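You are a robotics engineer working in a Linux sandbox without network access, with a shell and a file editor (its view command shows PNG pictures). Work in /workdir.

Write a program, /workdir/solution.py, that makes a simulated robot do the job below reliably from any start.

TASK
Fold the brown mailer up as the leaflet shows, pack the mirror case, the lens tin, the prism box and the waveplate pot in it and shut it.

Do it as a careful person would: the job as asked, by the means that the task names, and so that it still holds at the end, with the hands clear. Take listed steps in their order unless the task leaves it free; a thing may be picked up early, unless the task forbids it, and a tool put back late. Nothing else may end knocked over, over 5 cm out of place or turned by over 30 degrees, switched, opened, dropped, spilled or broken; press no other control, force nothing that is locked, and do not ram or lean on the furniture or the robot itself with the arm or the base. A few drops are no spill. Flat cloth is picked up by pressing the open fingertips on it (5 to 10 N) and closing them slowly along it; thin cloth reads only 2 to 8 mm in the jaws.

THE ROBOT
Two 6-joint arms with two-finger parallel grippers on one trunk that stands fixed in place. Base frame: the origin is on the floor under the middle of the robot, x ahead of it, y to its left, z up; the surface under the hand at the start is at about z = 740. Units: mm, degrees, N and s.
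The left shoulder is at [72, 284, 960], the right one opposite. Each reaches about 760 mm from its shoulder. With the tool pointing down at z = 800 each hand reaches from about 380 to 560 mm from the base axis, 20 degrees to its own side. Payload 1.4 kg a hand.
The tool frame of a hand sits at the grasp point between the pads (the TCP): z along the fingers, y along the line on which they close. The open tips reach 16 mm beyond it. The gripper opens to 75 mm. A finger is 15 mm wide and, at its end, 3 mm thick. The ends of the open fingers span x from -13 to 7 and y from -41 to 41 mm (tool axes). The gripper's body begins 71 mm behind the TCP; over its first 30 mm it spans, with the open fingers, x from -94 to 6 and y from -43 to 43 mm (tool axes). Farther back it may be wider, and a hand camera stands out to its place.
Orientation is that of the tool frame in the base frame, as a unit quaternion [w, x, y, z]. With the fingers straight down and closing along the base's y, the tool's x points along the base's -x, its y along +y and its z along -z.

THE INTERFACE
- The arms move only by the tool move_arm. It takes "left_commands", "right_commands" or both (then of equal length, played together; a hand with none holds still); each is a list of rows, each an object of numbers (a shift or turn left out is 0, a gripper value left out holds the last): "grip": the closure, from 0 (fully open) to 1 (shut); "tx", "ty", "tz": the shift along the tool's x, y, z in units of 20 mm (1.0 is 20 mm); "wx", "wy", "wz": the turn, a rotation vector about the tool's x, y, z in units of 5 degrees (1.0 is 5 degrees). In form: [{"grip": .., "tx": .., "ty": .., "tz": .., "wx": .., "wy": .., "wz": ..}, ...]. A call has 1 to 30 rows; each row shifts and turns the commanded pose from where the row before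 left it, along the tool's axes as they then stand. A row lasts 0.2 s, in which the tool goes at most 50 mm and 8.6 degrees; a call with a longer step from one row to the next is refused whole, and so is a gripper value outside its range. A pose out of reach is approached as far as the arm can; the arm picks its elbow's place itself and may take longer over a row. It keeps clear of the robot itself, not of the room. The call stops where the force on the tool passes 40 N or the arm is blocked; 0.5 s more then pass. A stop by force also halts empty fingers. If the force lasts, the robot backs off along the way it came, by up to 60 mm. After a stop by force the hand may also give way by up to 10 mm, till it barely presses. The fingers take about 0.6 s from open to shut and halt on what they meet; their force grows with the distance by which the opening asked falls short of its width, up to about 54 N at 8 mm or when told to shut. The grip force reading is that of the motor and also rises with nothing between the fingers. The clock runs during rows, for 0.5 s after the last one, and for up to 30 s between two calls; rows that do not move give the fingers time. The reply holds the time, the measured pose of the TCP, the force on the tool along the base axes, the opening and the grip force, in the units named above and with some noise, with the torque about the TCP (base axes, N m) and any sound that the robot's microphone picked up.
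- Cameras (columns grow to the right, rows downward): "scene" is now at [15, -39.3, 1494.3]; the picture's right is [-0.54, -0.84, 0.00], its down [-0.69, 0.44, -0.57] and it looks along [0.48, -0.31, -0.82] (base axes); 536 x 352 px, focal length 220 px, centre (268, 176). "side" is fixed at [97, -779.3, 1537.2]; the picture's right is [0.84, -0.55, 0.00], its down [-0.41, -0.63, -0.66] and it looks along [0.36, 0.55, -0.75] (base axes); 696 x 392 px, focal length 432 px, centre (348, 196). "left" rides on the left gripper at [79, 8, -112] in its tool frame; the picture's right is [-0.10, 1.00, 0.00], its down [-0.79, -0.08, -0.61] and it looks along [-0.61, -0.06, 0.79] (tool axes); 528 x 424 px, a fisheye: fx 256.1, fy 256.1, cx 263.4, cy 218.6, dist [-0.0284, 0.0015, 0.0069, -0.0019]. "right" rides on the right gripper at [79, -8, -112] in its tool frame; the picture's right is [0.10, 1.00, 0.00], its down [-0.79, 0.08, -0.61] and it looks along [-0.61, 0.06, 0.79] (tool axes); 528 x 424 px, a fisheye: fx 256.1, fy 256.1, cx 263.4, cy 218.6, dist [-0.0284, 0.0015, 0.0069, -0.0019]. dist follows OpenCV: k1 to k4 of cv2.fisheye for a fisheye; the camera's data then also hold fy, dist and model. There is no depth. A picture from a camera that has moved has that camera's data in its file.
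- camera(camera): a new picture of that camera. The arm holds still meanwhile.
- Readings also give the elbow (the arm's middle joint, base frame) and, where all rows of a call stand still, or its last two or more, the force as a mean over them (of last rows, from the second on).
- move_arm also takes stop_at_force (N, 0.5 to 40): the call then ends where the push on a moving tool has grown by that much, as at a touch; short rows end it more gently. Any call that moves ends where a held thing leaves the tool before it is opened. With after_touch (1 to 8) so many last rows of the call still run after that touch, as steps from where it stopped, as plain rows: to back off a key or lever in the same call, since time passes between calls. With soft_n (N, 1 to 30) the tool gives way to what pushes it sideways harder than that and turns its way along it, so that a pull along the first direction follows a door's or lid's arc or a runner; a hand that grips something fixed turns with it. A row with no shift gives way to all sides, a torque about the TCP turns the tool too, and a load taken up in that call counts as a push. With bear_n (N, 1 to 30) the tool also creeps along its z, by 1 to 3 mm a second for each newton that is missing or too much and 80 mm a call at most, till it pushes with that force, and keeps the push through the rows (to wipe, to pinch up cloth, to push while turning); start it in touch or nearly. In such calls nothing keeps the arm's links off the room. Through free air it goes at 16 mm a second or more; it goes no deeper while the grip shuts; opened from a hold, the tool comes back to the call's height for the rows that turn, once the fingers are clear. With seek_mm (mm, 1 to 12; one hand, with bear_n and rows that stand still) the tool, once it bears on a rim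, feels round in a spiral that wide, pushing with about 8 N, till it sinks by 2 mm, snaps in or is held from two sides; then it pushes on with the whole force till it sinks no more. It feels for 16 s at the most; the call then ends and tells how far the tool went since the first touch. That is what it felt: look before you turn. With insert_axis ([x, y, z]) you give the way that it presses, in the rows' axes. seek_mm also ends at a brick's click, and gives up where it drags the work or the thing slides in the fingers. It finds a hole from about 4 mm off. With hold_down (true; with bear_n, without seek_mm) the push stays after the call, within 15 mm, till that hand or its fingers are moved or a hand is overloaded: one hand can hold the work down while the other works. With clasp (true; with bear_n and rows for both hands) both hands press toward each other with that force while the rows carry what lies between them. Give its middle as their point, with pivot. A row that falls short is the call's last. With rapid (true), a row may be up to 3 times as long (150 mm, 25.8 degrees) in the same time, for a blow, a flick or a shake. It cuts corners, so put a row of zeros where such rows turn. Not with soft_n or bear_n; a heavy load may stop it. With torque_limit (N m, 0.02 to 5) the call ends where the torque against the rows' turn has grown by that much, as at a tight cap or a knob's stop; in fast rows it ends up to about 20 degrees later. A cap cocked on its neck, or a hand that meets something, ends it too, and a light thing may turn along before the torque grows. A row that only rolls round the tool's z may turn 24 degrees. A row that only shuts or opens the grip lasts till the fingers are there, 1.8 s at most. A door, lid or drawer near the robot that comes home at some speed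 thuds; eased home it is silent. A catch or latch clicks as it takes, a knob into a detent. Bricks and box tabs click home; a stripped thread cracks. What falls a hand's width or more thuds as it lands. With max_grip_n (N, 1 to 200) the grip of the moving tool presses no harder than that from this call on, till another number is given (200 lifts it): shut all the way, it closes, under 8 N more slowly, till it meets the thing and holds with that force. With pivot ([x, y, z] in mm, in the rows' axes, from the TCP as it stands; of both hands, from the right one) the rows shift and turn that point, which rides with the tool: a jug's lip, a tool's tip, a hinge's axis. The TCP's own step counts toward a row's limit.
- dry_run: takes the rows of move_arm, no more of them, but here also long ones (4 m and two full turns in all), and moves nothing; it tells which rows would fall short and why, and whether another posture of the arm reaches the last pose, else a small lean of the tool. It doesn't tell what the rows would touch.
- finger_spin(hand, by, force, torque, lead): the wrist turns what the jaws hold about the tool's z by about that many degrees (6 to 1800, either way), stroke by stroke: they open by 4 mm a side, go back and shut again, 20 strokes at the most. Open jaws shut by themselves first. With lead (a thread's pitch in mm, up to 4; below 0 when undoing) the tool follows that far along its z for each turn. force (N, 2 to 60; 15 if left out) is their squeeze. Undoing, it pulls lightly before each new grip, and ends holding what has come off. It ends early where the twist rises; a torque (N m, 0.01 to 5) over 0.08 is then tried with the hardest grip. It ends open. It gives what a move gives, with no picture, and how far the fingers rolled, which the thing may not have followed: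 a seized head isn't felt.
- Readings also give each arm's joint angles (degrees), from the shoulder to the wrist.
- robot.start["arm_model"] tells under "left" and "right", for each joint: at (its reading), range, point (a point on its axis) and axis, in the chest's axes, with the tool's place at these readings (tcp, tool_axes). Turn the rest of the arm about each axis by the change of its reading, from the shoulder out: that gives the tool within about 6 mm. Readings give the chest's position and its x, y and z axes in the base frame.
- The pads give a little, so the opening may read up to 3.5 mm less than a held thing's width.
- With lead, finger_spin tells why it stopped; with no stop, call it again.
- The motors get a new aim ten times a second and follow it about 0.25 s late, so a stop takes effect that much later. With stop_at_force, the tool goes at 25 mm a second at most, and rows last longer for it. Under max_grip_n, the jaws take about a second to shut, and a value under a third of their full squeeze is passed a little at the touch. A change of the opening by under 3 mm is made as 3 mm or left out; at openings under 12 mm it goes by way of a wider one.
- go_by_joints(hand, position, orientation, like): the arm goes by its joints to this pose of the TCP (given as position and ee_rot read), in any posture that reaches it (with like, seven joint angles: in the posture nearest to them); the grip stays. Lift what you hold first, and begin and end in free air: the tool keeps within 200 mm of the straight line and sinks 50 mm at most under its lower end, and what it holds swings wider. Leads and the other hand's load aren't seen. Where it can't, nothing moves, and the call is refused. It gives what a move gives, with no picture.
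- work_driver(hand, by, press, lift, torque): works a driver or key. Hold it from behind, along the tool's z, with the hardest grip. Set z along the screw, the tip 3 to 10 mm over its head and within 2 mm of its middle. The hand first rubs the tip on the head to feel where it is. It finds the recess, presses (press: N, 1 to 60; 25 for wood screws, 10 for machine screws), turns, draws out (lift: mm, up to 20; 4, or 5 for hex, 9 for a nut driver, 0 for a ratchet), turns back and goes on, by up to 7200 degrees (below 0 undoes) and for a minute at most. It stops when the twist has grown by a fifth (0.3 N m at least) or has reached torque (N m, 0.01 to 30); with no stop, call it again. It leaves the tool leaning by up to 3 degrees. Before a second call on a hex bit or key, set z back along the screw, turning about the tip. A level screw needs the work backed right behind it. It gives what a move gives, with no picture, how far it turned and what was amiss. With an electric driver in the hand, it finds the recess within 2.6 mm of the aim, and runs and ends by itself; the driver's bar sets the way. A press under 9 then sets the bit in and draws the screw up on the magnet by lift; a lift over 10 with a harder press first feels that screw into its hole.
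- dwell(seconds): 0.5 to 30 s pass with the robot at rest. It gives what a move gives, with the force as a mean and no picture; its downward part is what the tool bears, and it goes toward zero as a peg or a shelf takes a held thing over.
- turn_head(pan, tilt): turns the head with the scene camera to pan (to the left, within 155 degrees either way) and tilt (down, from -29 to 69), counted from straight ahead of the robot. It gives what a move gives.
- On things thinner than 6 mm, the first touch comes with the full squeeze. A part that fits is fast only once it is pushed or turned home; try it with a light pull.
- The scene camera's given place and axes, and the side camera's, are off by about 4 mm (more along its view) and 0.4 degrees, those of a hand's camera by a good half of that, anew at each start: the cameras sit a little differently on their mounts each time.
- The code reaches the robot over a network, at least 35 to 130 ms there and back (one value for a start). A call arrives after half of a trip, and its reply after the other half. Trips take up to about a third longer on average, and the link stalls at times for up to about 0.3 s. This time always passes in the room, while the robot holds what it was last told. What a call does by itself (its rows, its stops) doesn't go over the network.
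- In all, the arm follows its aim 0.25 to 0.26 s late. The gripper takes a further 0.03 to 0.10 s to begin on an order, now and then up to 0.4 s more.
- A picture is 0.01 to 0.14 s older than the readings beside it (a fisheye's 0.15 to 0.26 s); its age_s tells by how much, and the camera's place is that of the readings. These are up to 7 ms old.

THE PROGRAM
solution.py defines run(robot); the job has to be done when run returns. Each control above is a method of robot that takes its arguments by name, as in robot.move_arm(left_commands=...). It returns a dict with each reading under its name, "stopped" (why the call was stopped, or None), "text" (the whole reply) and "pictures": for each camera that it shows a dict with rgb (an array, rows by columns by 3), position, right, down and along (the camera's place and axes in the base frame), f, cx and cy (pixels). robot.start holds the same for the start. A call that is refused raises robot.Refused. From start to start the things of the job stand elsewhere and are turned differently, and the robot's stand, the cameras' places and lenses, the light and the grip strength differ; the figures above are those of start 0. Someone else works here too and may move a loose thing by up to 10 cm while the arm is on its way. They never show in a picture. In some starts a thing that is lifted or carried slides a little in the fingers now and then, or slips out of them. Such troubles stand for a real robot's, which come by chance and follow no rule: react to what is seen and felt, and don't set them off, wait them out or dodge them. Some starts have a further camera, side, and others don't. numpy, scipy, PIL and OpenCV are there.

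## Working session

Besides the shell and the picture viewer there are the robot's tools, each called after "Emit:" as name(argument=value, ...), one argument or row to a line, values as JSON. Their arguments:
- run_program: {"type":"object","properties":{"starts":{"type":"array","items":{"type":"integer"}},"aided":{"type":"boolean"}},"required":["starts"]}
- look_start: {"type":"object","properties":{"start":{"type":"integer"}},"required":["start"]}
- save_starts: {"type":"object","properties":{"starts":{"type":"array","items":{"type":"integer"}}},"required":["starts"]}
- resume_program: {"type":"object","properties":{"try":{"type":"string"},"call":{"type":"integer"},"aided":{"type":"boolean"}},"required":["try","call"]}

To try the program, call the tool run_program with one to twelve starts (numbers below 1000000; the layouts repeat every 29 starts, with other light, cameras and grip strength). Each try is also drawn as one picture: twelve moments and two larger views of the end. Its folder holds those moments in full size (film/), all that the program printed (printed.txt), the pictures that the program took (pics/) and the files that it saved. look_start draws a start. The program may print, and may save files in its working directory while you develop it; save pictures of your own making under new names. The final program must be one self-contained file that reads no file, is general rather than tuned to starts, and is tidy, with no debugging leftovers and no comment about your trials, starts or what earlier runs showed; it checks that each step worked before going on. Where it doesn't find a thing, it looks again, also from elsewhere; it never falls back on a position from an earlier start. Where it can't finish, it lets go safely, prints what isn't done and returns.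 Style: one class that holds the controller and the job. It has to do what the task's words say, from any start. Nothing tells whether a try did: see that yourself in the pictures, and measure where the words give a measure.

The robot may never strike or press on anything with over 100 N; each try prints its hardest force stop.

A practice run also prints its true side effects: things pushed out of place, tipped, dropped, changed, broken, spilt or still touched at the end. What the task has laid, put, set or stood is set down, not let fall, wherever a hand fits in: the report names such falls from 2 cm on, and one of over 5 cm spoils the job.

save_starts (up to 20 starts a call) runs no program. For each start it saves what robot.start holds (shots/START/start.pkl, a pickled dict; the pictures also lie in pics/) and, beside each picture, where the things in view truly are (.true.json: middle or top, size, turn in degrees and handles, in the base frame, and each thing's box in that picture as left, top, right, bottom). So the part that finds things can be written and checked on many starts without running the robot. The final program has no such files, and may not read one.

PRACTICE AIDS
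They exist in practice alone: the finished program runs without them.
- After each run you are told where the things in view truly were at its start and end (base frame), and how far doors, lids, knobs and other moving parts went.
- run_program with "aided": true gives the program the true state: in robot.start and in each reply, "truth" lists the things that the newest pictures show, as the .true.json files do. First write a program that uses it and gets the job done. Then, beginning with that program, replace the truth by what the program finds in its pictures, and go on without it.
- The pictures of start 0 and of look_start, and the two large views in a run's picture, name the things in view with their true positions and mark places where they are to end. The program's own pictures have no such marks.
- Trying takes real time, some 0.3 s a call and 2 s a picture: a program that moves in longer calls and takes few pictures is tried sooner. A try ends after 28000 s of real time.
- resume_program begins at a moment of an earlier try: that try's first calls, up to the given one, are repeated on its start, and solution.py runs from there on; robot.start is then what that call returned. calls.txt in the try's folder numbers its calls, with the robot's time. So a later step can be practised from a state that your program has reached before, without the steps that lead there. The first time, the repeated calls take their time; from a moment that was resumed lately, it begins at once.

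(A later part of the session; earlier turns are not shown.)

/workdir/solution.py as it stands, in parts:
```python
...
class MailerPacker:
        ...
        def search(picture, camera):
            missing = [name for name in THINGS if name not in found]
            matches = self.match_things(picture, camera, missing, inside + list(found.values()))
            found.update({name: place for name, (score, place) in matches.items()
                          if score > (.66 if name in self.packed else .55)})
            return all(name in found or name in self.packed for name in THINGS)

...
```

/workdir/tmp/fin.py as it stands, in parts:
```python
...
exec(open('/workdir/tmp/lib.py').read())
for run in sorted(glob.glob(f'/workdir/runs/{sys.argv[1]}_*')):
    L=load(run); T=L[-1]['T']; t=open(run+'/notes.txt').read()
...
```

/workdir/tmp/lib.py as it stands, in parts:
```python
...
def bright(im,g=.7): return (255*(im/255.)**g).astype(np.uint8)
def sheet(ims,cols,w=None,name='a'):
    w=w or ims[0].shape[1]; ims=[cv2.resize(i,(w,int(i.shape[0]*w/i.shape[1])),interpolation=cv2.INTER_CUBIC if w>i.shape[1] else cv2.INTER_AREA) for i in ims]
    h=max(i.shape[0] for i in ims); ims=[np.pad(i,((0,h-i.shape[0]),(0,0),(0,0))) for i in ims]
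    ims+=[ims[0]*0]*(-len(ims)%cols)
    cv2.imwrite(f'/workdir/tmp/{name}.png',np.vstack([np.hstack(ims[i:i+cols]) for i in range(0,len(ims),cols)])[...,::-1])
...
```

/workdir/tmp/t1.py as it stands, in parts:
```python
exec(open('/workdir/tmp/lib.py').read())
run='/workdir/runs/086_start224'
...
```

Emit:
run_program(
  starts=[300,301,302,303,304,305,306,307,308,309],
)

```text
start 300: the program ran to its end; ended at 1053 s after 513 calls; force stops 0; side effects: none; picture: runs/087_start300/film.png
truly, at the start (base frame, mm): brown mailer middle [525.0, 65.0, 741.0], turned 44.0 degrees; mirror case middle [457.0, 386.0, 749.0], turned 78.0 degrees; brown mailer inside top [522.0, 67.0, 743.0], turned 44.0 degrees; lens tin middle [684.0, 326.0, 749.0], turned -7.0 degrees; prism box middle [390.0, -381.0, 749.0], turned 173.0 degrees; waveplate pot middle [473.0, -243.0, 749.0], turned -31.0 degrees; brown mailer lid middle [391.0, 205.0, 741.0], turned to -0.0 degrees (shut 90.0, open 0.0); brown mailer left lid wing middle [302.0, 122.0, 741.0], turned to 0.0 degrees (shut 90.0, open 0.0); brown mailer tuck flap middle [326.0, 272.0, 741.0], turned to -0.0 degrees (shut 90.0, open 0.0); brown mailer back wall middle [457.0, 135.0, 741.0], turned to -0.0 degrees (shut 90.0, open 0.0); brown mailer left back ear middle [361.0, 41.0, 741.0], turned to 0.0 degrees (shut 90.0, open 0.0); brown mailer right lid wing middle [476.0, 290.0, 741.0], turned to 0.0 degrees (shut 90.0, open 0.0); brown mailer right back ear middle [555.0, 228.0, 741.0], turned to 0.0 degrees (shut 90.0, open 0.0); brown mailer left inner wall middle [374.0, -80.0, 741.0], turned to 0.0 degrees (shut 90.0, open 0.0); brown mailer left outer wall middle [424.0, -32.0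, 741.0], turned to 0.0 degrees (shut 90.0, open 0.0); brown mailer left wall top middle [399.0, -57.0, 741.0], turned to 0.0 degrees (shut 90.0, open 0.0)
truly, at the end (base frame, mm): brown mailer middle [383.0, 1.0, 741.0], turned -89.0 degrees; mirror case middle [421.0, -30.0, 752.0], turned 90.0 degrees; brown mailer inside top [387.0, 2.0, 743.0], turned -89.0 degrees; lens tin middle [422.0, 32.0, 752.0], turned -12.0 degrees; prism box middle [365.0, 35.0, 752.0], turned -178.0 degrees; waveplate pot middle [360.0, -28.0, 752.0], turned -36.0 degrees; brown mailer left wall top middle [381.0, 107.0, 805.0], turned to 87.5 degrees (shut 90.0, open 0.0); brown mailer right wall top middle [384.0, -104.0, 804.0], turned to 93.7 degrees (shut 90.0, open 0.0); brown mailer left front ear middle [344.0, 106.0, 772.0], turned to 89.6 degrees (shut 90.0, open 0.0); brown mailer right front ear middle [347.0, -104.0, 772.0], turned to 89.6 degrees (shut 90.0, open 0.0); brown mailer left outer wall middle [381.0, 110.0, 773.0], turned to 89.6 degrees (shut 90.0, open 0.0); brown mailer right outer wall middle [384.0, -107.0, 773.0], turned to 89.6 degrees (shut 90.0, open 0.0); brown mailer left inner wall middle [381.0, 103.0, 774.0], turned to 91.9 degrees (shut 90.0, open 0.0)
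truly, parts that move: brown mailer lid turns from 90 (shut) to 0 (open) degrees: -0 at the start, -38.5 to 90.9 on the way, 90.8 at the end; brown mailer left lid wing turns from 90 (shut) to 0 (open) degrees: 0 at the start, 0 to 172 on the way, 94.7 at the end; brown mailer tuck flap turns from 90 (shut) to 0 (open) degrees: -0 at the start, -0.7 to 118.4 on the way, 88.8 at the end; brown mailer back wall turns from 90 (shut) to 0 (open) degrees: -0 at the start, -0.1 to 144.1 on the way, 91.2 at the end; brown mailer left back ear turns from 90 (shut) to 0 (open) degrees: 0 at the start, -18.4 to 144.3 on the way, 89.6 at the end; brown mailer right lid wing turns from 90 (shut) to 0 (open) degrees: 0 at the start, 0 to 172 on the way, 94 at the end; brown mailer right back ear turns from 90 (shut) to 0 (open) degrees: 0 at the start, -18.4 to 147.2 on the way, 89.6 at the end; brown mailer left inner wall turns from 90 (shut) to 0 (open) degrees: 0 at the start, 0 to 106.2 on the way, 91.9 at the end
The mailer is folded, packed and shut.

start 301: the program ran to its end; ended at 1188 s after 596 calls; force stops 0; side effects: none; picture: runs/087_start301/film.png
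truly, at the start (base frame, mm): brown mailer middle [533.0, -39.0, 741.0], turned 110.0 degrees; mirror case middle [454.0, 286.0, 749.0], turned -77.0 degrees; brown mailer inside top [530.0, -41.0, 743.0], turned 110.0 degrees; lens tin middle [548.0, 246.0, 749.0], turned 105.0 degrees; prism box middle [360.0, -413.0, 749.0], turned 36.0 degrees; waveplate pot middle [549.0, -420.0, 749.0], turned -77.0 degrees; brown mailer tuck flap middle [264.0, -139.0, 741.0], turned to -0.0 degrees (shut 90.0, open 0.0); brown mailer lid middle [351.0, -107.0, 741.0], turned to 0.0 degrees (shut 90.0, open 0.0); brown mailer left lid wing middle [392.0, -221.0, 741.0], turned to 0.0 degrees (shut 90.0, open 0.0); brown mailer right lid wing middle [308.0, 6.0, 741.0], turned to 0.0 degrees (shut 90.0, open 0.0); brown mailer back wall middle [441.0, -73.0, 741.0], turned to -0.0 degrees (shut 90.0, open 0.0); brown mailer right back ear middle [396.0, 53.0, 741.0], turned to 0.0 degrees (shut 90.0, open 0.0); brown mailer left back ear middle [490.0, -199.0, 741.0], turned to 0.0 degrees (shut 90.0, open 0.0); brown mailer right inner wall middle [460.0, 157.0, 741.0], turned to 0.0 degrees (shut 90.0, open 0.0); brown mailer right wall top middle [472.0, 125.0, 741.0], turned to 0.0 degrees (shut 90.0, open 0.0); brown mailer right outer wall middle [485.0, 92.0, 741.0], turned to 0.0 degrees (shut 90.0, open 0.0)
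truly, at the end (base frame, mm): brown mailer middle [389.0, 4.0, 741.0], turned -88.0 degrees; mirror case middle [426.0, -27.0, 752.0], turned -88.0 degrees; brown mailer inside top [393.0, 4.0, 743.0], turned -88.0 degrees; lens tin middle [427.0, 34.0, 752.0], turned 112.0 degrees; prism box middle [368.0, 37.0, 752.0], turned 2.0 degrees; waveplate pot middle [366.0, -26.0, 752.0], turned -71.0 degrees; brown mailer left wall top middle [386.0, 109.0, 805.0], turned to 81.6 degrees (shut 90.0, open 0.0); brown mailer left front ear middle [349.0, 108.0, 772.0], turned to 89.6 degrees (shut 90.0, open 0.0); brown mailer right wall top middle [392.0, -101.0, 805.0], turned to 84.0 degrees (shut 90.0, open 0.0); brown mailer left outer wall middle [386.0, 113.0, 773.0], turned to 89.6 degrees (shut 90.0, open 0.0); brown mailer right front ear middle [355.0, -102.0, 772.0], turned to 89.6 degrees (shut 90.0, open 0.0); brown mailer left inner wall middle [386.0, 106.0, 774.0], turned to 97.6 degrees (shut 90.0, open 0.0); brown mailer left lid wing middle [386.0, 99.0, 779.0], turned to 94.4 degrees (shut 90.0, open 0.0)
truly, parts that move: brown mailer tuck flap turns from 90 (shut) to 0 (open) degrees: -0 at the start, -0.9 to 112.8 on the way, 88.7 at the end; brown mailer lid turns from 90 (shut) to 0 (open) degrees: 0 at the start, -37.3 to 90.9 on the way, 90.9 at the end; brown mailer left lid wing turns from 90 (shut) to 0 (open) degrees: 0 at the start, 0 to 172 on the way, 94.4 at the end; brown mailer right lid wing turns from 90 (shut) to 0 (open) degrees: 0 at the start, -0.3 to 172 on the way, 94 at the end; brown mailer back wall turns from 90 (shut) to 0 (open) degrees: -0 at the start, -0.1 to 146.4 on the way, 91.2 at the end; brown mailer right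 back ear turns from 90 (shut) to 0 (open) degrees: 0 at the start, -24.4 to 148.7 on the way, 89.6 at the end; brown mailer left back ear turns from 90 (shut) to 0 (open) degrees: 0 at the start, -24.4 to 144.4 on the way, 89.6 at the end; brown mailer right inner wall turns from 90 (shut) to 0 (open) degrees: 0 at the start, -1.6 to 104.9 on the way, 95.3 at the end
Trying to pack the mirror case: stopped in row 5 (left hand): the held thing left the tool; the commanded pose is now the measured one
Trying to pack the waveplate pot: the waveplate pot is not in the fingers
The mailer is folded, packed and shut.

start 302: the program ran to its end; ended at 1029 s after 497 calls; force stops 0; side effects: none; picture: runs/087_start302/film.png
truly, at the start (base frame, mm): brown mailer middle [439.0, 67.0, 741.0], turned -72.0 degrees; mirror case middle [642.0, 506.0, 749.0], turned 175.0 degrees; brown mailer inside top [443.0, 68.0, 743.0], turned -72.0 degrees; lens tin middle [539.0, 325.0, 749.0], turned 98.0 degrees; prism box middle [532.0, -348.0, 749.0], turned 117.0 degrees; waveplate pot middle [330.0, -178.0, 749.0], turned -56.0 degrees; brown mailer front wall middle [346.0, 36.0, 741.0], turned to 0.0 degrees (shut 90.0, open 0.0); brown mailer right front ear middle [390.0, -91.0, 741.0], turned to -0.0 degrees (shut 90.0, open 0.0); brown mailer left front ear middle [305.0, 165.0, 741.0], turned to -0.0 degrees (shut 90.0, open 0.0); brown mailer right outer wall middle [483.0, -66.0, 741.0], turned to 0.0 degrees (shut 90.0, open 0.0); brown mailer right wall top middle [494.0, -99.0, 741.0], turned to 0.0 degrees (shut 90.0, open 0.0); brown mailer right inner wall middle [505.0, -132.0, 741.0], turned to 0.0 degrees (shut 90.0, open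 0.0); brown mailer left outer wall middle [395.0, 200.0, 741.0], turned to 0.0 degrees (shut 90.0, open 0.0); brown mailer left inner wall middle [374.0, 266.0, 741.0], turned to 0.0 degrees (shut 90.0, open 0.0); brown mailer left wall top middle [384.0, 233.0, 741.0], turned to 0.0 degrees (shut 90.0, open 0.0); brown mailer back wall middle [532.0, 98.0, 741.0], turned to -0.0 degrees (shut 90.0, open 0.0)
truly, at the end (base frame, mm): brown mailer middle [382.0, -2.0, 741.0], turned -91.0 degrees; mirror case middle [418.0, -35.0, 752.0], turned 177.0 degrees; brown mailer inside top [386.0, -2.0, 743.0], turned -91.0 degrees; lens tin middle [423.0, 26.0, 752.0], turned 97.0 degrees; prism box middle [361.0, 32.0, 752.0], turned 180.0 degrees; waveplate pot middle [359.0, -32.0, 752.0], turned -80.0 degrees; brown mailer right wall top middle [381.0, -107.0, 804.0], turned to 93.1 degrees (shut 90.0, open 0.0); brown mailer left wall top middle [383.0, 103.0, 804.0], turned to 93.6 degrees (shut 90.0, open 0.0); brown mailer right front ear middle [344.0, -107.0, 772.0], turned to 89.6 degrees (shut 90.0, open 0.0); brown mailer left front ear middle [346.0, 103.0, 772.0], turned to 89.6 degrees (shut 90.0, open 0.0); brown mailer right outer wall middle [381.0, -111.0, 773.0], turned to 89.6 degrees (shut 90.0, open 0.0); brown mailer left outer wall middle [383.0, 106.0, 773.0], turned to 89.6 degrees (shut 90.0, open 0.0); brown mailer right inner wall middle [381.0, -104.0, 773.0], turned to 86.2 degrees (shut 90.0, open 0.0)
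truly, parts that move: brown mailer front wall turns from 90 (shut) to 0 (open) degrees: 0 at the start, 0 to 145 on the way, 89.2 at the end; brown mailer right front ear turns from 90 (shut) to 0 (open) degrees: -0 at the start, -23.8 to 151.1 on the way, 89.6 at the end; brown mailer left front ear turns from 90 (shut) to 0 (open) degrees: -0 at the start, -23.8 to 153.2 on the way, 89.6 at the end; brown mailer right outer wall turns from 90 (shut) to 0 (open) degrees: 0 at the start, 0 to 90.4 on the way, 89.6 at the end; brown mailer right wall top turns from 90 (shut) to 0 (open) degrees: 0 at the start, 0 to 98.2 on the way, 93.1 at the end; brown mailer right inner wall turns from 90 (shut) to 0 (open) degrees: 0 at the start, 0 to 111.8 on the way, 86.2 at the end; brown mailer left outer wall turns from 90 (shut) to 0 (open) degrees: 0 at the start, 0 to 90.4 on the way, 89.6 at the end; brown mailer left inner wall turns from 90 (shut) to 0 (open) degrees: 0 at the start, -1.6 to 110.1 on the way, 85.8 at the end
The mailer is folded, packed and shut.

start 303: the program ran to its end; ended at 1015 s after 501 calls; force stops 0; side effects: none; picture: runs/087_start303/film.png
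truly, at the start (base frame, mm): brown mailer middle [471.0, -135.0, 741.0], turned -110.0 degrees; mirror case middle [508.0, 185.0, 749.0], turned 147.0 degrees; brown mailer inside top [475.0, -137.0, 743.0], turned -110.0 degrees; lens tin middle [411.0, 215.0, 749.0], turned -9.0 degrees; prism box middle [419.0, -436.0, 749.0], turned 35.0 degrees; waveplate pot middle [568.0, -432.0, 749.0], turned 151.0 degrees; brown mailer right front ear middle [334.0, -229.0, 741.0], turned to -0.0 degrees (shut 90.0, open 0.0); brown mailer right outer wall middle [423.0, -267.0, 741.0], turned to 0.0 degrees (shut 90.0, open 0.0); brown mailer right wall top middle [411.0, -300.0, 741.0], turned to 0.0 degrees (shut 90.0, open 0.0); brown mailer front wall middle [379.0, -102.0, 741.0], turned to 0.0 degrees (shut 90.0, open 0.0); brown mailer right inner wall middle [400.0, -332.0, 741.0], turned to 0.0 degrees (shut 90.0, open 0.0); brown mailer left front ear middle [426.0, 24.0, 741.0], turned to -0.0 degrees (shut 90.0, open 0.0); brown mailer right back ear middle [516.0, -295.0, 741.0], turned to 0.0 degrees (shut 90.0, open 0.0); brown mailer back wall middle [563.0, -169.0, 741.0], turned to -0.0 degrees (shut 90.0, open 0.0); brown mailer left outer wall middle [518.0, -4.0, 741.0], turned to 0.0 degrees (shut 90.0, open 0.0); brown mailer left wall top middle [530.0, 29.0, 741.0], turned to 0.0 degrees (shut 90.0, open 0.0)
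truly, at the end (base frame, mm): brown mailer middle [381.0, 4.0, 741.0], turned -89.0 degrees; brown mailer inside top [385.0, 4.0, 743.0], turned -89.0 degrees; lens tin middle [417.0, 35.0, 752.0], turned 7.0 degrees; prism box middle [360.0, 37.0, 752.0], turned 1.0 degrees; waveplate pot middle [356.0, -28.0, 752.0], turned 167.0 degrees; brown mailer left wall top middle [380.0, 109.0, 805.0], turned to 84.1 degrees (shut 90.0, open 0.0); brown mailer left front ear middle [343.0, 108.0, 772.0], turned to 89.6 degrees (shut 90.0, open 0.0); brown mailer right wall top middle [382.0, -102.0, 804.0], turned to 93.4 degrees (shut 90.0, open 0.0); brown mailer left outer wall middle [380.0, 112.0, 773.0], turned to 89.6 degrees (shut 90.0, open 0.0); brown mailer right front ear middle [345.0, -102.0, 772.0], turned to 89.6 degrees (shut 90.0, open 0.0); brown mailer left inner wall middle [380.0, 105.0, 774.0], turned to 95.3 degrees (shut 90.0, open 0.0); brown mailer left lid wing middle [379.0, 99.0, 779.0], turned to 93.7 degrees (shut 90.0, open 0.0); brown mailer right outer wall middle [382.0, -105.0, 773.0], turned to 89.6 degrees (shut 90.0, open 0.0)
truly, parts that move: brown mailer right front ear turns from 90 (shut) to 0 (open) degrees: -0 at the start, -21.2 to 152.6 on the way, 89.6 at the end; brown mailer right outer wall turns from 90 (shut) to 0 (open) degrees: 0 at the start, -0.1 to 90.4 on the way, 89.6 at the end; brown mailer right wall top turns from 90 (shut) to 0 (open) degrees: 0 at the start, -1.6 to 98.2 on the way, 93.4 at the end; brown mailer front wall turns from 90 (shut) to 0 (open) degrees: 0 at the start, 0 to 144 on the way, 89.2 at the end; brown mailer right inner wall turns from 90 (shut) to 0 (open) degrees: 0 at the start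, -1.6 to 109.3 on the way, 85.9 at the end; brown mailer left front ear turns from 90 (shut) to 0 (open) degrees: -0 at the start, -21.2 to 151.2 on the way, 89.6 at the end; brown mailer right back ear turns from 90 (shut) to 0 (open) degrees: 0 at the start, -26 to 148.9 on the way, 89.6 at the end; brown mailer back wall turns from 90 (shut) to 0 (open) degrees: -0 at the start, -0.1 to 146.9 on the way, 91.2 at the end
The mailer is folded, packed and shut.

start 304: the program ran to its end; ended at 1017 s after 483 calls; force stops 0; side effects: none; picture: runs/087_start304/film.png
truly, at the start (base frame, mm): brown mailer middle [361.0, -73.0, 741.0], turned -87.0 degrees; mirror case middle [383.0, 287.0, 749.0], turned 171.0 degrees; brown mailer inside top [365.0, -73.0, 743.0], turned -87.0 degrees; lens tin middle [254.0, 229.0, 749.0], turned -18.0 degrees; prism box middle [434.0, -528.0, 749.0], turned -136.0 degrees; waveplate pot middle [348.0, -389.0, 749.0], turned -166.0 degrees; brown mailer right front ear middle [270.0, -212.0, 741.0], turned to -0.0 degrees (shut 90.0, open 0.0); brown mailer right wall top middle [369.0, -248.0, 741.0], turned to 0.0 degrees (shut 90.0, open 0.0); brown mailer right outer wall middle [367.0, -213.0, 741.0], turned to 0.0 degrees (shut 90.0, open 0.0); brown mailer right inner wall middle [371.0, -282.0, 741.0], turned to 0.0 degrees (shut 90.0, open 0.0); brown mailer left front ear middle [258.0, 57.0, 741.0], turned to -0.0 degrees (shut 90.0, open 0.0); brown mailer left outer wall middle [354.0, 67.0, 741.0], turned to 0.0 degrees (shut 90.0, open 0.0); brown mailer front wall middle [263.0, -78.0, 741.0], turned to 0.0 degrees (shut 90.0, open 0.0); brown mailer right back ear middle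 [464.0, -203.0, 741.0], turned to 0.0 degrees (shut 90.0, open 0.0); brown mailer left wall top middle [353.0, 102.0, 741.0], turned to 0.0 degrees (shut 90.0, open 0.0); brown mailer left inner wall middle [351.0, 136.0, 741.0], turned to 0.0 degrees (shut 90.0, open 0.0)
truly, at the end (base frame, mm): brown mailer middle [385.0, -2.0, 741.0], turned -91.0 degrees; mirror case middle [422.0, -35.0, 752.0], turned 179.0 degrees; brown mailer inside top [389.0, -2.0, 743.0], turned -91.0 degrees; lens tin middle [425.0, 26.0, 752.0], turned 61.0 degrees; waveplate pot middle [359.0, -32.0, 752.0], turned -147.0 degrees; brown mailer right wall top middle [384.0, -107.0, 804.0], turned to 93.8 degrees (shut 90.0, open 0.0); brown mailer left wall top middle [386.0, 103.0, 804.0], turned to 93.2 degrees (shut 90.0, open 0.0); brown mailer right front ear middle [347.0, -106.0, 772.0], turned to 89.6 degrees (shut 90.0, open 0.0); brown mailer left front ear middle [349.0, 104.0, 772.0], turned to 89.6 degrees (shut 90.0, open 0.0); brown mailer right outer wall middle [384.0, -110.0, 773.0], turned to 89.6 degrees (shut 90.0, open 0.0); brown mailer left outer wall middle [386.0, 107.0, 773.0], turned to 89.6 degrees (shut 90.0, open 0.0); brown mailer right inner wall middle [384.0, -103.0, 773.0], turned to 85.5 degrees (shut 90.0, open 0.0)
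truly, parts that move: brown mailer right front ear turns from 90 (shut) to 0 (open) degrees: -0 at the start, -24.3 to 153.4 on the way, 89.6 at the end; brown mailer right wall top turns from 90 (shut) to 0 (open) degrees: 0 at the start, 0 to 98 on the way, 93.8 at the end; brown mailer right outer wall turns from 90 (shut) to 0 (open) degrees: 0 at the start, 0 to 90 on the way, 89.6 at the end; brown mailer right inner wall turns from 90 (shut) to 0 (open) degrees: 0 at the start, 0 to 111.7 on the way, 85.5 at the end; brown mailer left front ear turns from 90 (shut) to 0 (open) degrees: -0 at the start, -24.3 to 152.7 on the way, 89.6 at the end; brown mailer left outer wall turns from 90 (shut) to 0 (open) degrees: 0 at the start, 0 to 90 on the way, 89.6 at the end; brown mailer front wall turns from 90 (shut) to 0 (open) degrees: 0 at the start, -0.1 to 145.2 on the way, 89.2 at the end; brown mailer right back ear turns from 90 (shut) to 0 (open) degrees: 0 at the start, -24.2 to 146.3 on the way, 89.6 at the end
The mailer is folded, packed and shut.

start 305: the program ran to its end; ended at 1029 s after 507 calls; force stops 0; side effects: none; picture: runs/087_start305/film.png
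truly, at the start (base frame, mm): brown mailer middle [349.0, 90.0, 741.0], turned -150.0 degrees; mirror case middle [260.0, 483.0, 749.0], turned -171.0 degrees; brown mailer inside top [351.0, 87.0, 743.0], turned -150.0 degrees; lens tin middle [407.0, 419.0, 749.0], turned 56.0 degrees; prism box middle [356.0, -328.0, 749.0], turned 31.0 degrees; waveplate pot middle [327.0, -242.0, 749.0], turned -72.0 degrees; brown mailer right back ear middle [279.0, -60.0, 741.0], turned to 0.0 degrees (shut 90.0, open 0.0); brown mailer right outer wall middle [227.0, 21.0, 741.0], turned to -0.0 degrees (shut 90.0, open 0.0); brown mailer right wall top middle [197.0, 4.0, 741.0], turned to -0.0 degrees (shut 90.0, open 0.0); brown mailer right inner wall middle [167.0, -13.0, 741.0], turned to -0.0 degrees (shut 90.0, open 0.0); brown mailer right lid wing middle [341.0, -140.0, 741.0], turned to 0.0 degrees (shut 90.0, open 0.0); brown mailer back wall middle [397.0, 5.0, 741.0], turned to -0.0 degrees (shut 90.0, open 0.0); brown mailer lid middle [445.0, -79.0, 741.0], turned to 0.0 degrees (shut 90.0, open 0.0); brown mailer front wall middle [301.0, 175.0, 741.0], turned to 0.0 degrees (shut 90.0, open 0.0); brown mailer right front ear middle [184.0, 108.0, 741.0], turned to -0.0 degrees (shut 90.0, open 0.0); brown mailer left front ear middle [418.0, 241.0, 741.0], turned to -0.0 degrees (shut 90.0, open 0.0)
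truly, at the end (base frame, mm): brown mailer middle [380.0, -3.0, 741.0], turned -90.0 degrees; mirror case middle [416.0, -34.0, 752.0], turned 90.0 degrees; brown mailer inside top [384.0, -3.0, 743.0], turned -90.0 degrees; lens tin middle [418.0, 27.0, 752.0], turned 37.0 degrees; prism box middle [362.0, 30.0, 752.0], turned 1.0 degrees; waveplate pot middle [358.0, -34.0, 752.0], turned -82.0 degrees; brown mailer right wall top middle [381.0, -108.0, 804.0], turned to 94.8 degrees (shut 90.0, open 0.0); brown mailer left wall top middle [380.0, 103.0, 804.0], turned to 92.5 degrees (shut 90.0, open 0.0); brown mailer right front ear middle [344.0, -108.0, 772.0], turned to 89.6 degrees (shut 90.0, open 0.0); brown mailer left front ear middle [343.0, 102.0, 772.0], turned to 89.6 degrees (shut 90.0, open 0.0); brown mailer right outer wall middle [381.0, -111.0, 773.0], turned to 89.6 degrees (shut 90.0, open 0.0); brown mailer left outer wall middle [380.0, 106.0, 773.0], turned to 89.6 degrees (shut 90.0, open 0.0); brown mailer right inner wall middle [381.0, -104.0, 773.0], turned to 84.5 degrees (shut 90.0, open 0.0)
truly, parts that move: brown mailer right back ear turns from 90 (shut) to 0 (open) degrees: 0 at the start, -26.9 to 146 on the way, 89.6 at the end; brown mailer right outer wall turns from 90 (shut) to 0 (open) degrees: -0 at the start, -0 to 89.8 on the way, 89.6 at the end; brown mailer right wall top turns from 90 (shut) to 0 (open) degrees: -0 at the start, -1.1 to 98.2 on the way, 94.8 at the end; brown mailer right inner wall turns from 90 (shut) to 0 (open) degrees: -0 at the start, -1.1 to 104.5 on the way, 84.5 at the end; brown mailer right lid wing turns from 90 (shut) to 0 (open) degrees: 0 at the start, -0.3 to 172 on the way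, 94.6 at the end; brown mailer back wall turns from 90 (shut) to 0 (open) degrees: -0 at the start, -0 to 147.2 on the way, 91.2 at the end; brown mailer lid turns from 90 (shut) to 0 (open) degrees: 0 at the start, -38.9 to 90.9 on the way, 90.8 at the end; brown mailer front wall turns from 90 (shut) to 0 (open) degrees: 0 at the start, -0.5 to 145.3 on the way, 89.2 at the end
Trying to clear the table: the prism box is not in the fingers
The mailer is folded, packed and shut.

start 306: the program ran to its end; ended at 1116 s after 564 calls; force stops 0; side effects: none; picture: runs/087_start306/film.png
truly, at the start (base frame, mm): brown mailer middle [521.0, -100.0, 741.0], turned 131.0 degrees; mirror case middle [517.0, 205.0, 749.0], turned 67.0 degrees; brown mailer inside top [518.0, -103.0, 743.0], turned 131.0 degrees; lens tin middle [419.0, 303.0, 749.0], turned -155.0 degrees; prism box middle [378.0, -418.0, 749.0], turned -179.0 degrees; waveplate pot middle [542.0, -377.0, 749.0], turned -74.0 degrees; brown mailer right inner wall middle [383.0, 58.0, 741.0], turned to 0.0 degrees (shut 90.0, open 0.0); brown mailer right wall top middle [406.0, 32.0, 741.0], turned to 0.0 degrees (shut 90.0, open 0.0); brown mailer right outer wall middle [429.0, 5.0, 741.0], turned to 0.0 degrees (shut 90.0, open 0.0); brown mailer right back ear middle [359.0, -62.0, 741.0], turned to 0.0 degrees (shut 90.0, open 0.0); brown mailer right front ear middle [505.0, 65.0, 741.0], turned to -0.0 degrees (shut 90.0, open 0.0); brown mailer right lid wing middle [294.0, -138.0, 741.0], turned to 0.0 degrees (shut 90.0, open 0.0); brown mailer tuck flap middle [304.0, -289.0, 741.0], turned to -0.0 degrees (shut 90.0, open 0.0); brown mailer left lid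 wing middle [452.0, -320.0, 741.0], turned to 0.0 degrees (shut 90.0, open 0.0); brown mailer back wall middle [447.0, -165.0, 741.0], turned to -0.0 degrees (shut 90.0, open 0.0); brown mailer front wall middle [595.0, -36.0, 741.0], turned to 0.0 degrees (shut 90.0, open 0.0)
truly, at the end (base frame, mm): brown mailer middle [385.0, 2.0, 741.0], turned -89.0 degrees; mirror case middle [420.0, -30.0, 752.0], turned 90.0 degrees; brown mailer inside top [389.0, 2.0, 743.0], turned -89.0 degrees; lens tin middle [424.0, 32.0, 752.0], turned -155.0 degrees; prism box middle [365.0, 33.0, 752.0], turned -178.0 degrees; waveplate pot middle [360.0, -29.0, 752.0], turned -62.0 degrees; brown mailer left wall top middle [383.0, 107.0, 804.0], turned to 92.5 degrees (shut 90.0, open 0.0); brown mailer left front ear middle [346.0, 106.0, 772.0], turned to 89.6 degrees (shut 90.0, open 0.0); brown mailer right wall top middle [386.0, -103.0, 804.0], turned to 93.7 degrees (shut 90.0, open 0.0); brown mailer right front ear middle [349.0, -104.0, 772.0], turned to 89.6 degrees (shut 90.0, open 0.0); brown mailer left outer wall middle [383.0, 110.0, 773.0], turned to 89.6 degrees (shut 90.0, open 0.0); brown mailer right outer wall middle [386.0, -107.0, 773.0], turned to 89.6 degrees (shut 90.0, open 0.0); brown mailer left inner wall middle [383.0, 103.0, 773.0], turned to 86.8 degrees (shut 90.0, open 0.0)
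truly, parts that move: brown mailer right inner wall turns from 90 (shut) to 0 (open) degrees: 0 at the start, -1.6 to 110.2 on the way, 85.6 at the end; brown mailer right wall top turns from 90 (shut) to 0 (open) degrees: 0 at the start, -1.6 to 98 on the way, 93.7 at the end; brown mailer right outer wall turns from 90 (shut) to 0 (open) degrees: 0 at the start, 0 to 90 on the way, 89.6 at the end; brown mailer right back ear turns from 90 (shut) to 0 (open) degrees: 0 at the start, -20.9 to 145.6 on the way, 89.6 at the end; brown mailer right front ear turns from 90 (shut) to 0 (open) degrees: -0 at the start, -21.2 to 151.1 on the way, 89.6 at the end; brown mailer right lid wing turns from 90 (shut) to 0 (open) degrees: 0 at the start, 0 to 172 on the way, 94.4 at the end; brown mailer tuck flap turns from 90 (shut) to 0 (open) degrees: -0 at the start, -1 to 124.3 on the way, 88.8 at the end; brown mailer left lid wing turns from 90 (shut) to 0 (open) degrees: 0 at the start, 0 to 172 on the way, 94.4 at the end
Trying to clear the table: stopped in row 8 (right hand): the held thing left the tool; the commanded pose is now the measured one
The mailer is folded, packed and shut.

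start 307: the program ran to its end; ended at 1061 s after 527 calls; force stops 0; side effects: none; picture: runs/087_start307/film.png
truly, at the start (base frame, mm): brown mailer middle [387.0, -51.0, 741.0], turned -102.0 degrees; mirror case middle [407.0, 279.0, 749.0], turned -20.0 degrees; brown mailer inside top [391.0, -52.0, 743.0], turned -102.0 degrees; lens tin middle [580.0, 131.0, 749.0], turned -86.0 degrees; prism box middle [534.0, -320.0, 749.0], turned -11.0 degrees; waveplate pot middle [546.0, -396.0, 749.0], turned 139.0 degrees; brown mailer left front ear middle [322.0, 102.0, 741.0], turned to -0.0 degrees (shut 90.0, open 0.0); brown mailer front wall middle [292.0, -30.0, 741.0], turned to 0.0 degrees (shut 90.0, open 0.0); brown mailer left outer wall middle [417.0, 86.0, 741.0], turned to 0.0 degrees (shut 90.0, open 0.0); brown mailer left wall top middle [425.0, 120.0, 741.0], turned to 0.0 degrees (shut 90.0, open 0.0); brown mailer left inner wall middle [432.0, 154.0, 741.0], turned to 0.0 degrees (shut 90.0, open 0.0); brown mailer right front ear middle [264.0, -162.0, 741.0], turned to -0.0 degrees (shut 90.0, open 0.0); brown mailer right inner wall middle [343.0, -255.0, 741.0], turned to 0.0 degrees (shut 90.0, open 0.0); brown mailer left back ear middle [511.0, 60.0, 741.0], turned to 0.0 degrees (shut 90.0, open 0.0); brown mailer back wall middle [483.0, -72.0, 741.0], turned to -0.0 degrees (shut 90.0, open 0.0); brown mailer right outer wall middle [357.0, -188.0, 741.0], turned to 0.0 degrees (shut 90.0, open 0.0)
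truly, at the end (base frame, mm): brown mailer middle [383.0, 1.0, 741.0], turned -90.0 degrees; mirror case middle [419.0, -30.0, 752.0], turned 1.0 degrees; brown mailer inside top [387.0, 1.0, 743.0], turned -90.0 degrees; lens tin middle [422.0, 31.0, 752.0], turned -70.0 degrees; prism box middle [361.0, 34.0, 752.0], turned 2.0 degrees; waveplate pot middle [362.0, -28.0, 752.0], turned 150.0 degrees; brown mailer left wall top middle [382.0, 106.0, 804.0], turned to 92.2 degrees (shut 90.0, open 0.0); brown mailer left front ear middle [345.0, 106.0, 772.0], turned to 89.6 degrees (shut 90.0, open 0.0); brown mailer right wall top middle [384.0, -104.0, 804.0], turned to 94.6 degrees (shut 90.0, open 0.0); brown mailer right front ear middle [347.0, -104.0, 772.0], turned to 89.6 degrees (shut 90.0, open 0.0); brown mailer left outer wall middle [382.0, 110.0, 773.0], turned to 89.6 degrees (shut 90.0, open 0.0); brown mailer left inner wall middle [382.0, 103.0, 773.0], turned to 87.1 degrees (shut 90.0, open 0.0); brown mailer right outer wall middle [384.0, -107.0, 773.0], turned to 89.6 degrees (shut 90.0, open 0.0); brown mailer left lid wing middle [382.0, 97.0, 779.0], turned to 93.6 degrees (shut 90.0, open 0.0)
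truly, parts that move: brown mailer left front ear turns from 90 (shut) to 0 (open) degrees: -0 at the start, -15 to 152 on the way, 89.6 at the end; brown mailer front wall turns from 90 (shut) to 0 (open) degrees: 0 at the start, 0 to 142.1 on the way, 89.2 at the end; brown mailer left outer wall turns from 90 (shut) to 0 (open) degrees: 0 at the start, 0 to 90.4 on the way, 89.6 at the end; brown mailer left wall top turns from 90 (shut) to 0 (open) degrees: 0 at the start, 0 to 98 on the way, 92.2 at the end; brown mailer left inner wall turns from 90 (shut) to 0 (open) degrees: 0 at the start, 0 to 108.7 on the way, 87.1 at the end; brown mailer right front ear turns from 90 (shut) to 0 (open) degrees: -0 at the start, -15 to 150.7 on the way, 89.6 at the end; brown mailer right inner wall turns from 90 (shut) to 0 (open) degrees: 0 at the start, -1.5 to 103.6 on the way, 84.7 at the end; brown mailer left back ear turns from 90 (shut) to 0 (open) degrees: 0 at the start, -24.7 to 143.1 on the way, 89.6 at the end
The mailer is folded, packed and shut.

start 308: the program ran to its end; ended at 1218 s after 596 calls; force stops 0; side effects: none; picture: runs/087_start308/film.png
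truly, at the start (base frame, mm): brown mailer middle [404.0, -1.0, 741.0], turned -136.0 degrees; mirror case middle [502.0, 282.0, 749.0], turned -100.0 degrees; brown mailer inside top [407.0, -4.0, 743.0], turned -136.0 degrees; lens tin middle [655.0, 394.0, 749.0], turned 68.0 degrees; prism box middle [348.0, -338.0, 749.0], turned -42.0 degrees; waveplate pot middle [549.0, -366.0, 749.0], turned 75.0 degrees; brown mailer right outer wall middle [304.0, -99.0, 741.0], turned to 0.0 degrees (shut 90.0, open 0.0); brown mailer right wall top middle [279.0, -123.0, 741.0], turned to 0.0 degrees (shut 90.0, open 0.0); brown mailer right inner wall middle [254.0, -147.0, 741.0], turned to 0.0 degrees (shut 90.0, open 0.0); brown mailer right back ear middle [375.0, -165.0, 741.0], turned to 0.0 degrees (shut 90.0, open 0.0); brown mailer right front ear middle [240.0, -26.0, 741.0], turned to -0.0 degrees (shut 90.0, open 0.0); brown mailer back wall middle [472.0, -72.0, 741.0], turned to -0.0 degrees (shut 90.0, open 0.0); brown mailer right lid wing middle [454.0, -226.0, 741.0], turned to 0.0 degrees (shut 90.0, open 0.0); brown mailer front wall middle [336.0, 69.0, 741.0], turned to 0.0 degrees (shut 90.0, open 0.0); brown mailer lid middle [540.0, -141.0, 741.0], turned to 0.0 degrees (shut 90.0, open 0.0); brown mailer left outer wall middle [504.0, 96.0, 741.0], turned to 0.0 degrees (shut 90.0, open 0.0)
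truly, at the end (base frame, mm): brown mailer middle [382.0, 0.0, 741.0], turned -89.0 degrees; mirror case middle [420.0, -30.0, 752.0], turned -90.0 degrees; brown mailer inside top [386.0, 0.0, 743.0], turned -89.0 degrees; lens tin middle [418.0, 32.0, 752.0], turned 58.0 degrees; prism box middle [362.0, 34.0, 752.0], turned 2.0 degrees; waveplate pot middle [360.0, -30.0, 752.0], turned 84.0 degrees; brown mailer left wall top middle [381.0, 105.0, 805.0], turned to 83.4 degrees (shut 90.0, open 0.0); brown mailer right wall top middle [384.0, -105.0, 805.0], turned to 81.1 degrees (shut 90.0, open 0.0); brown mailer left front ear middle [344.0, 105.0, 772.0], turned to 89.6 degrees (shut 90.0, open 0.0); brown mailer right front ear middle [347.0, -105.0, 772.0], turned to 89.6 degrees (shut 90.0, open 0.0); brown mailer left outer wall middle [381.0, 109.0, 773.0], turned to 89.6 degrees (shut 90.0, open 0.0); brown mailer right outer wall middle [384.0, -108.0, 773.0], turned to 89.6 degrees (shut 90.0, open 0.0); brown mailer left inner wall middle [381.0, 102.0, 774.0], turned to 95.9 degrees (shut 90.0, open 0.0)
truly, parts that move: brown mailer right outer wall turns from 90 (shut) to 0 (open) degrees: 0 at the start, 0 to 90.1 on the way, 89.6 at the end; brown mailer right wall top turns from 90 (shut) to 0 (open) degrees: 0 at the start, -1.6 to 98 on the way, 81.1 at the end; brown mailer right inner wall turns from 90 (shut) to 0 (open) degrees: 0 at the start, -1.6 to 104.5 on the way, 98.2 at the end; brown mailer right back ear turns from 90 (shut) to 0 (open) degrees: 0 at the start, -25 to 146.4 on the way, 89.6 at the end; brown mailer right front ear turns from 90 (shut) to 0 (open) degrees: -0 at the start, -20.1 to 150.4 on the way, 89.6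 at the end; brown mailer back wall turns from 90 (shut) to 0 (open) degrees: -0 at the start, -0.1 to 146.6 on the way, 91.2 at the end; brown mailer right lid wing turns from 90 (shut) to 0 (open) degrees: 0 at the start, -0.6 to 172 on the way, 94 at the end; brown mailer front wall turns from 90 (shut) to 0 (open) degrees: 0 at the start, -0.1 to 143.6 on the way, 89.2 at the end
The mailer is folded, packed and shut.

start 309: the program ran to its end; ended at 998 s after 464 calls; force stops 0; side effects: none; picture: runs/087_start309/film.png
truly, at the start (base frame, mm): brown mailer middle [425.0, -120.0, 741.0], turned -41.0 degrees; mirror case middle [375.0, 221.0, 749.0], turned 93.0 degrees; brown mailer inside top [427.0, -117.0, 743.0], turned -41.0 degrees; lens tin middle [273.0, 229.0, 749.0], turned -122.0 degrees; prism box middle [358.0, -388.0, 749.0], turned -140.0 degrees; waveplate pot middle [349.0, -499.0, 749.0], turned -19.0 degrees; brown mailer left inner wall middle [266.0, 16.0, 741.0], turned to 0.0 degrees (shut 90.0, open 0.0); brown mailer left wall top middle [292.0, -6.0, 741.0], turned to 0.0 degrees (shut 90.0, open 0.0); brown mailer front wall middle [361.0, -194.0, 741.0], turned to 0.0 degrees (shut 90.0, open 0.0); brown mailer left outer wall middle [318.0, -29.0, 741.0], turned to 0.0 degrees (shut 90.0, open 0.0); brown mailer left back ear middle [385.0, 42.0, 741.0], turned to 0.0 degrees (shut 90.0, open 0.0); brown mailer left front ear middle [259.0, -106.0, 741.0], turned to -0.0 degrees (shut 90.0, open 0.0); brown mailer right front ear middle [464.0, -281.0, 741.0], turned to -0.0 degrees (shut 90.0, open 0.0); brown mailer left lid wing middle [461.0, 108.0, 741.0], turned to 0.0 degrees (shut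 90.0, open 0.0); brown mailer right outer wall middle [531.0, -211.0, 741.0], turned to 0.0 degrees (shut 90.0, open 0.0); brown mailer back wall middle [489.0, -45.0, 741.0], turned to -0.0 degrees (shut 90.0, open 0.0)
truly, at the end (base frame, mm): brown mailer middle [381.0, -1.0, 741.0], turned -91.0 degrees; mirror case middle [417.0, -32.0, 752.0], turned 88.0 degrees; brown mailer inside top [385.0, -1.0, 743.0], turned -91.0 degrees; lens tin middle [421.0, 29.0, 752.0], turned -74.0 degrees; prism box middle [362.0, 31.0, 752.0], turned -180.0 degrees; waveplate pot middle [357.0, -32.0, 752.0], turned 14.0 degrees; brown mailer right wall top middle [380.0, -107.0, 804.0], turned to 94.0 degrees (shut 90.0, open 0.0); brown mailer left wall top middle [382.0, 104.0, 804.0], turned to 94.7 degrees (shut 90.0, open 0.0); brown mailer right front ear middle [343.0, -106.0, 772.0], turned to 89.6 degrees (shut 90.0, open 0.0); brown mailer left front ear middle [345.0, 104.0, 772.0], turned to 89.6 degrees (shut 90.0, open 0.0); brown mailer right outer wall middle [380.0, -110.0, 773.0], turned to 89.6 degrees (shut 90.0, open 0.0); brown mailer left outer wall middle [382.0, 107.0, 773.0], turned to 89.6 degrees (shut 90.0, open 0.0)
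truly, parts that move: brown mailer left inner wall turns from 90 (shut) to 0 (open) degrees: 0 at the start, -1.1 to 104.1 on the way, 84.6 at the end; brown mailer left wall top turns from 90 (shut) to 0 (open) degrees: 0 at the start, -1.1 to 98.2 on the way, 94.7 at the end; brown mailer front wall turns from 90 (shut) to 0 (open) degrees: 0 at the start, 0 to 143.7 on the way, 89.2 at the end; brown mailer left outer wall turns from 90 (shut) to 0 (open) degrees: 0 at the start, 0 to 89.8 on the way, 89.6 at the end; brown mailer left back ear turns from 90 (shut) to 0 (open) degrees: 0 at the start, -18 to 144.6 on the way, 89.6 at the end; brown mailer left front ear turns from 90 (shut) to 0 (open) degrees: -0 at the start, -20.4 to 152.7 on the way, 89.6 at the end; brown mailer right front ear turns from 90 (shut) to 0 (open) degrees: -0 at the start, -20.4 to 151.2 on the way, 89.6 at the end; brown mailer left lid wing turns from 90 (shut) to 0 (open) degrees: 0 at the start, 0 to 172 on the way, 94.4 at the end
The mailer is folded, packed and shut.
```

```bash
cd /workdir; cat > tmp/ends.py <<'E'
exec(open('/workdir/tmp/lib.py').read())
a,b=[],[]
for run in sorted(glob.glob(f'/workdir/runs/{sys.argv[1]}_*')):
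    fs=sorted(glob.glob(run+'/pics/*_left.png'),key=lambda f:int(os.path.basename(f).split('_')[0]))
    for f,o in ((fs[-2],a),(fs[-1],b)):
        im=bright(cv2.imread(f)[...,::-1]).copy(); cv2.putText(im,run[-3:],(8,40),0,1.3,(255,255,0),3); o.append(im)
sheet(a[:5]+b[:5]+a[5:]+b[5:],5,330)
E
python3 tmp/ends.py 087
```

```text
(no output)
```

View /workdir/tmp/a.png

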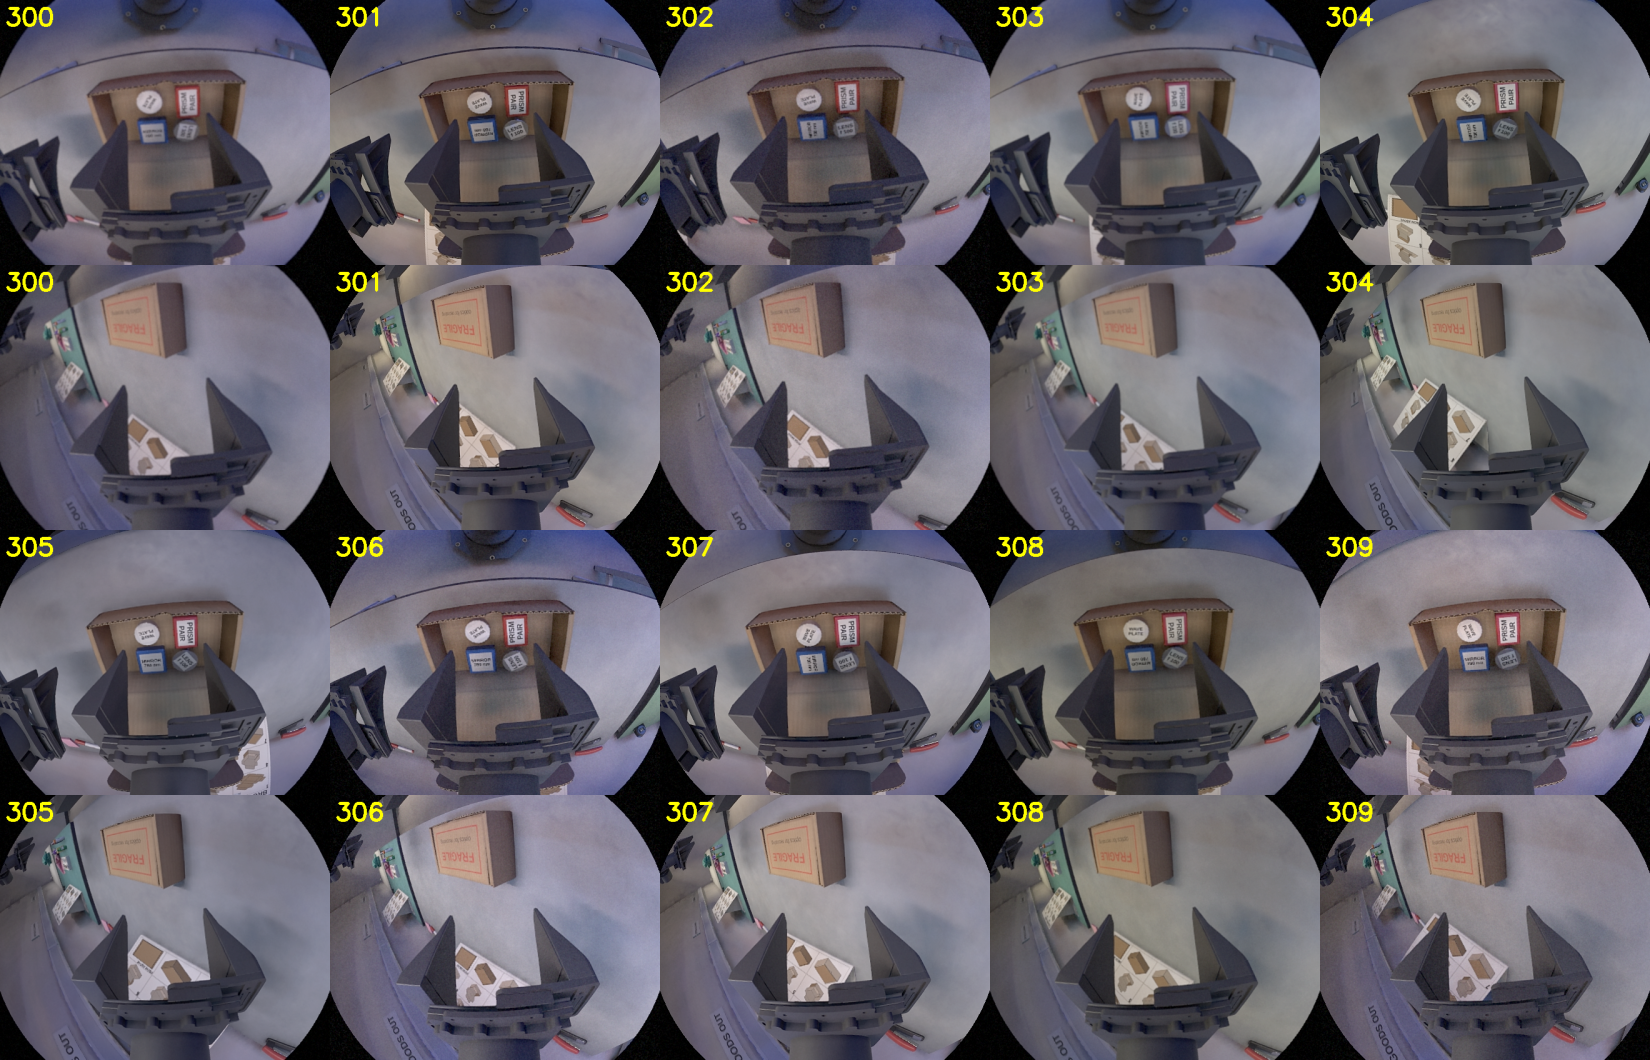

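```bash
cd /workdir; python3 - <<'E'
import ast,re,collections
t=open('solution.py').read(); tree=ast.parse(t)
loads=collections.Counter([n.id for n in ast.walk(tree) if isinstance(n,ast.Name) and isinstance(n.ctx,ast.Load)]+[n.attr for n in ast.walk(tree) if isinstance(n,ast.Attribute) and isinstance(n.ctx,ast.Load)])
for n in ast.walk(tree):
    if isinstance(n,ast.FunctionDef):
        if not loads[n.name] and n.name not in('run','__init__'): print('unused def',n.name)
        ld={m.id for m in ast.walk(n) if isinstance(m,ast.Name) and isinstance(m.ctx,ast.Load)}
        st={m.id for m in ast.walk(n) if isinstance(m,ast.Name) and isinstance(m.ctx,ast.Store)}|{a.arg for a in n.args.args}
        u=st-ld-{'_','self'}
        if u: print('unused in',n.name,u)
    if isinstance(n,ast.Attribute) and isinstance(n.ctx,ast.Store) and not loads[n.attr]: print('unused attr',n.attr)
for n in tree.body:
    if isinstance(n,ast.Assign):
        for m in ast.walk(n):
            if isinstance(m,ast.Name) and isinstance(m.ctx,ast.Store) and not loads[m.id]: print('unused const',m.id)
    if isinstance(n,(ast.Import,ast.ImportFrom)):
        for a in n.names:
            if not loads[a.asname or a.name]: print('unused import',a.name)
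print([n.name for n in tree.body if isinstance(n,ast.ClassDef)])
print([l.strip()[:110] for l in t.split('\n') if 'print(' in l or re.search(r'\b(trial|runs?|debug|TODO|start \d)\b',l)])
E
cmp solution.py runs/087_start300/solution.py && echo same
```

```text
['MailerPacker']
['def footprint(name, place=(0, 0, 0), margin=0.):', 'top = footprint(name, (0, 0, yaw))', 'others = [footprint(other, lie).astype(np.float32) for other, lie in self.things.items() if other != name]', "print(f'Trying to {purpose}: {mishap}')", "print(f'Stopped: {trouble}. Not done:', '; '.join(step[0] for step in self.steps()[number:]))", "print('The mailer is folded, packed and shut.')", 'def run(robot):']
same
```

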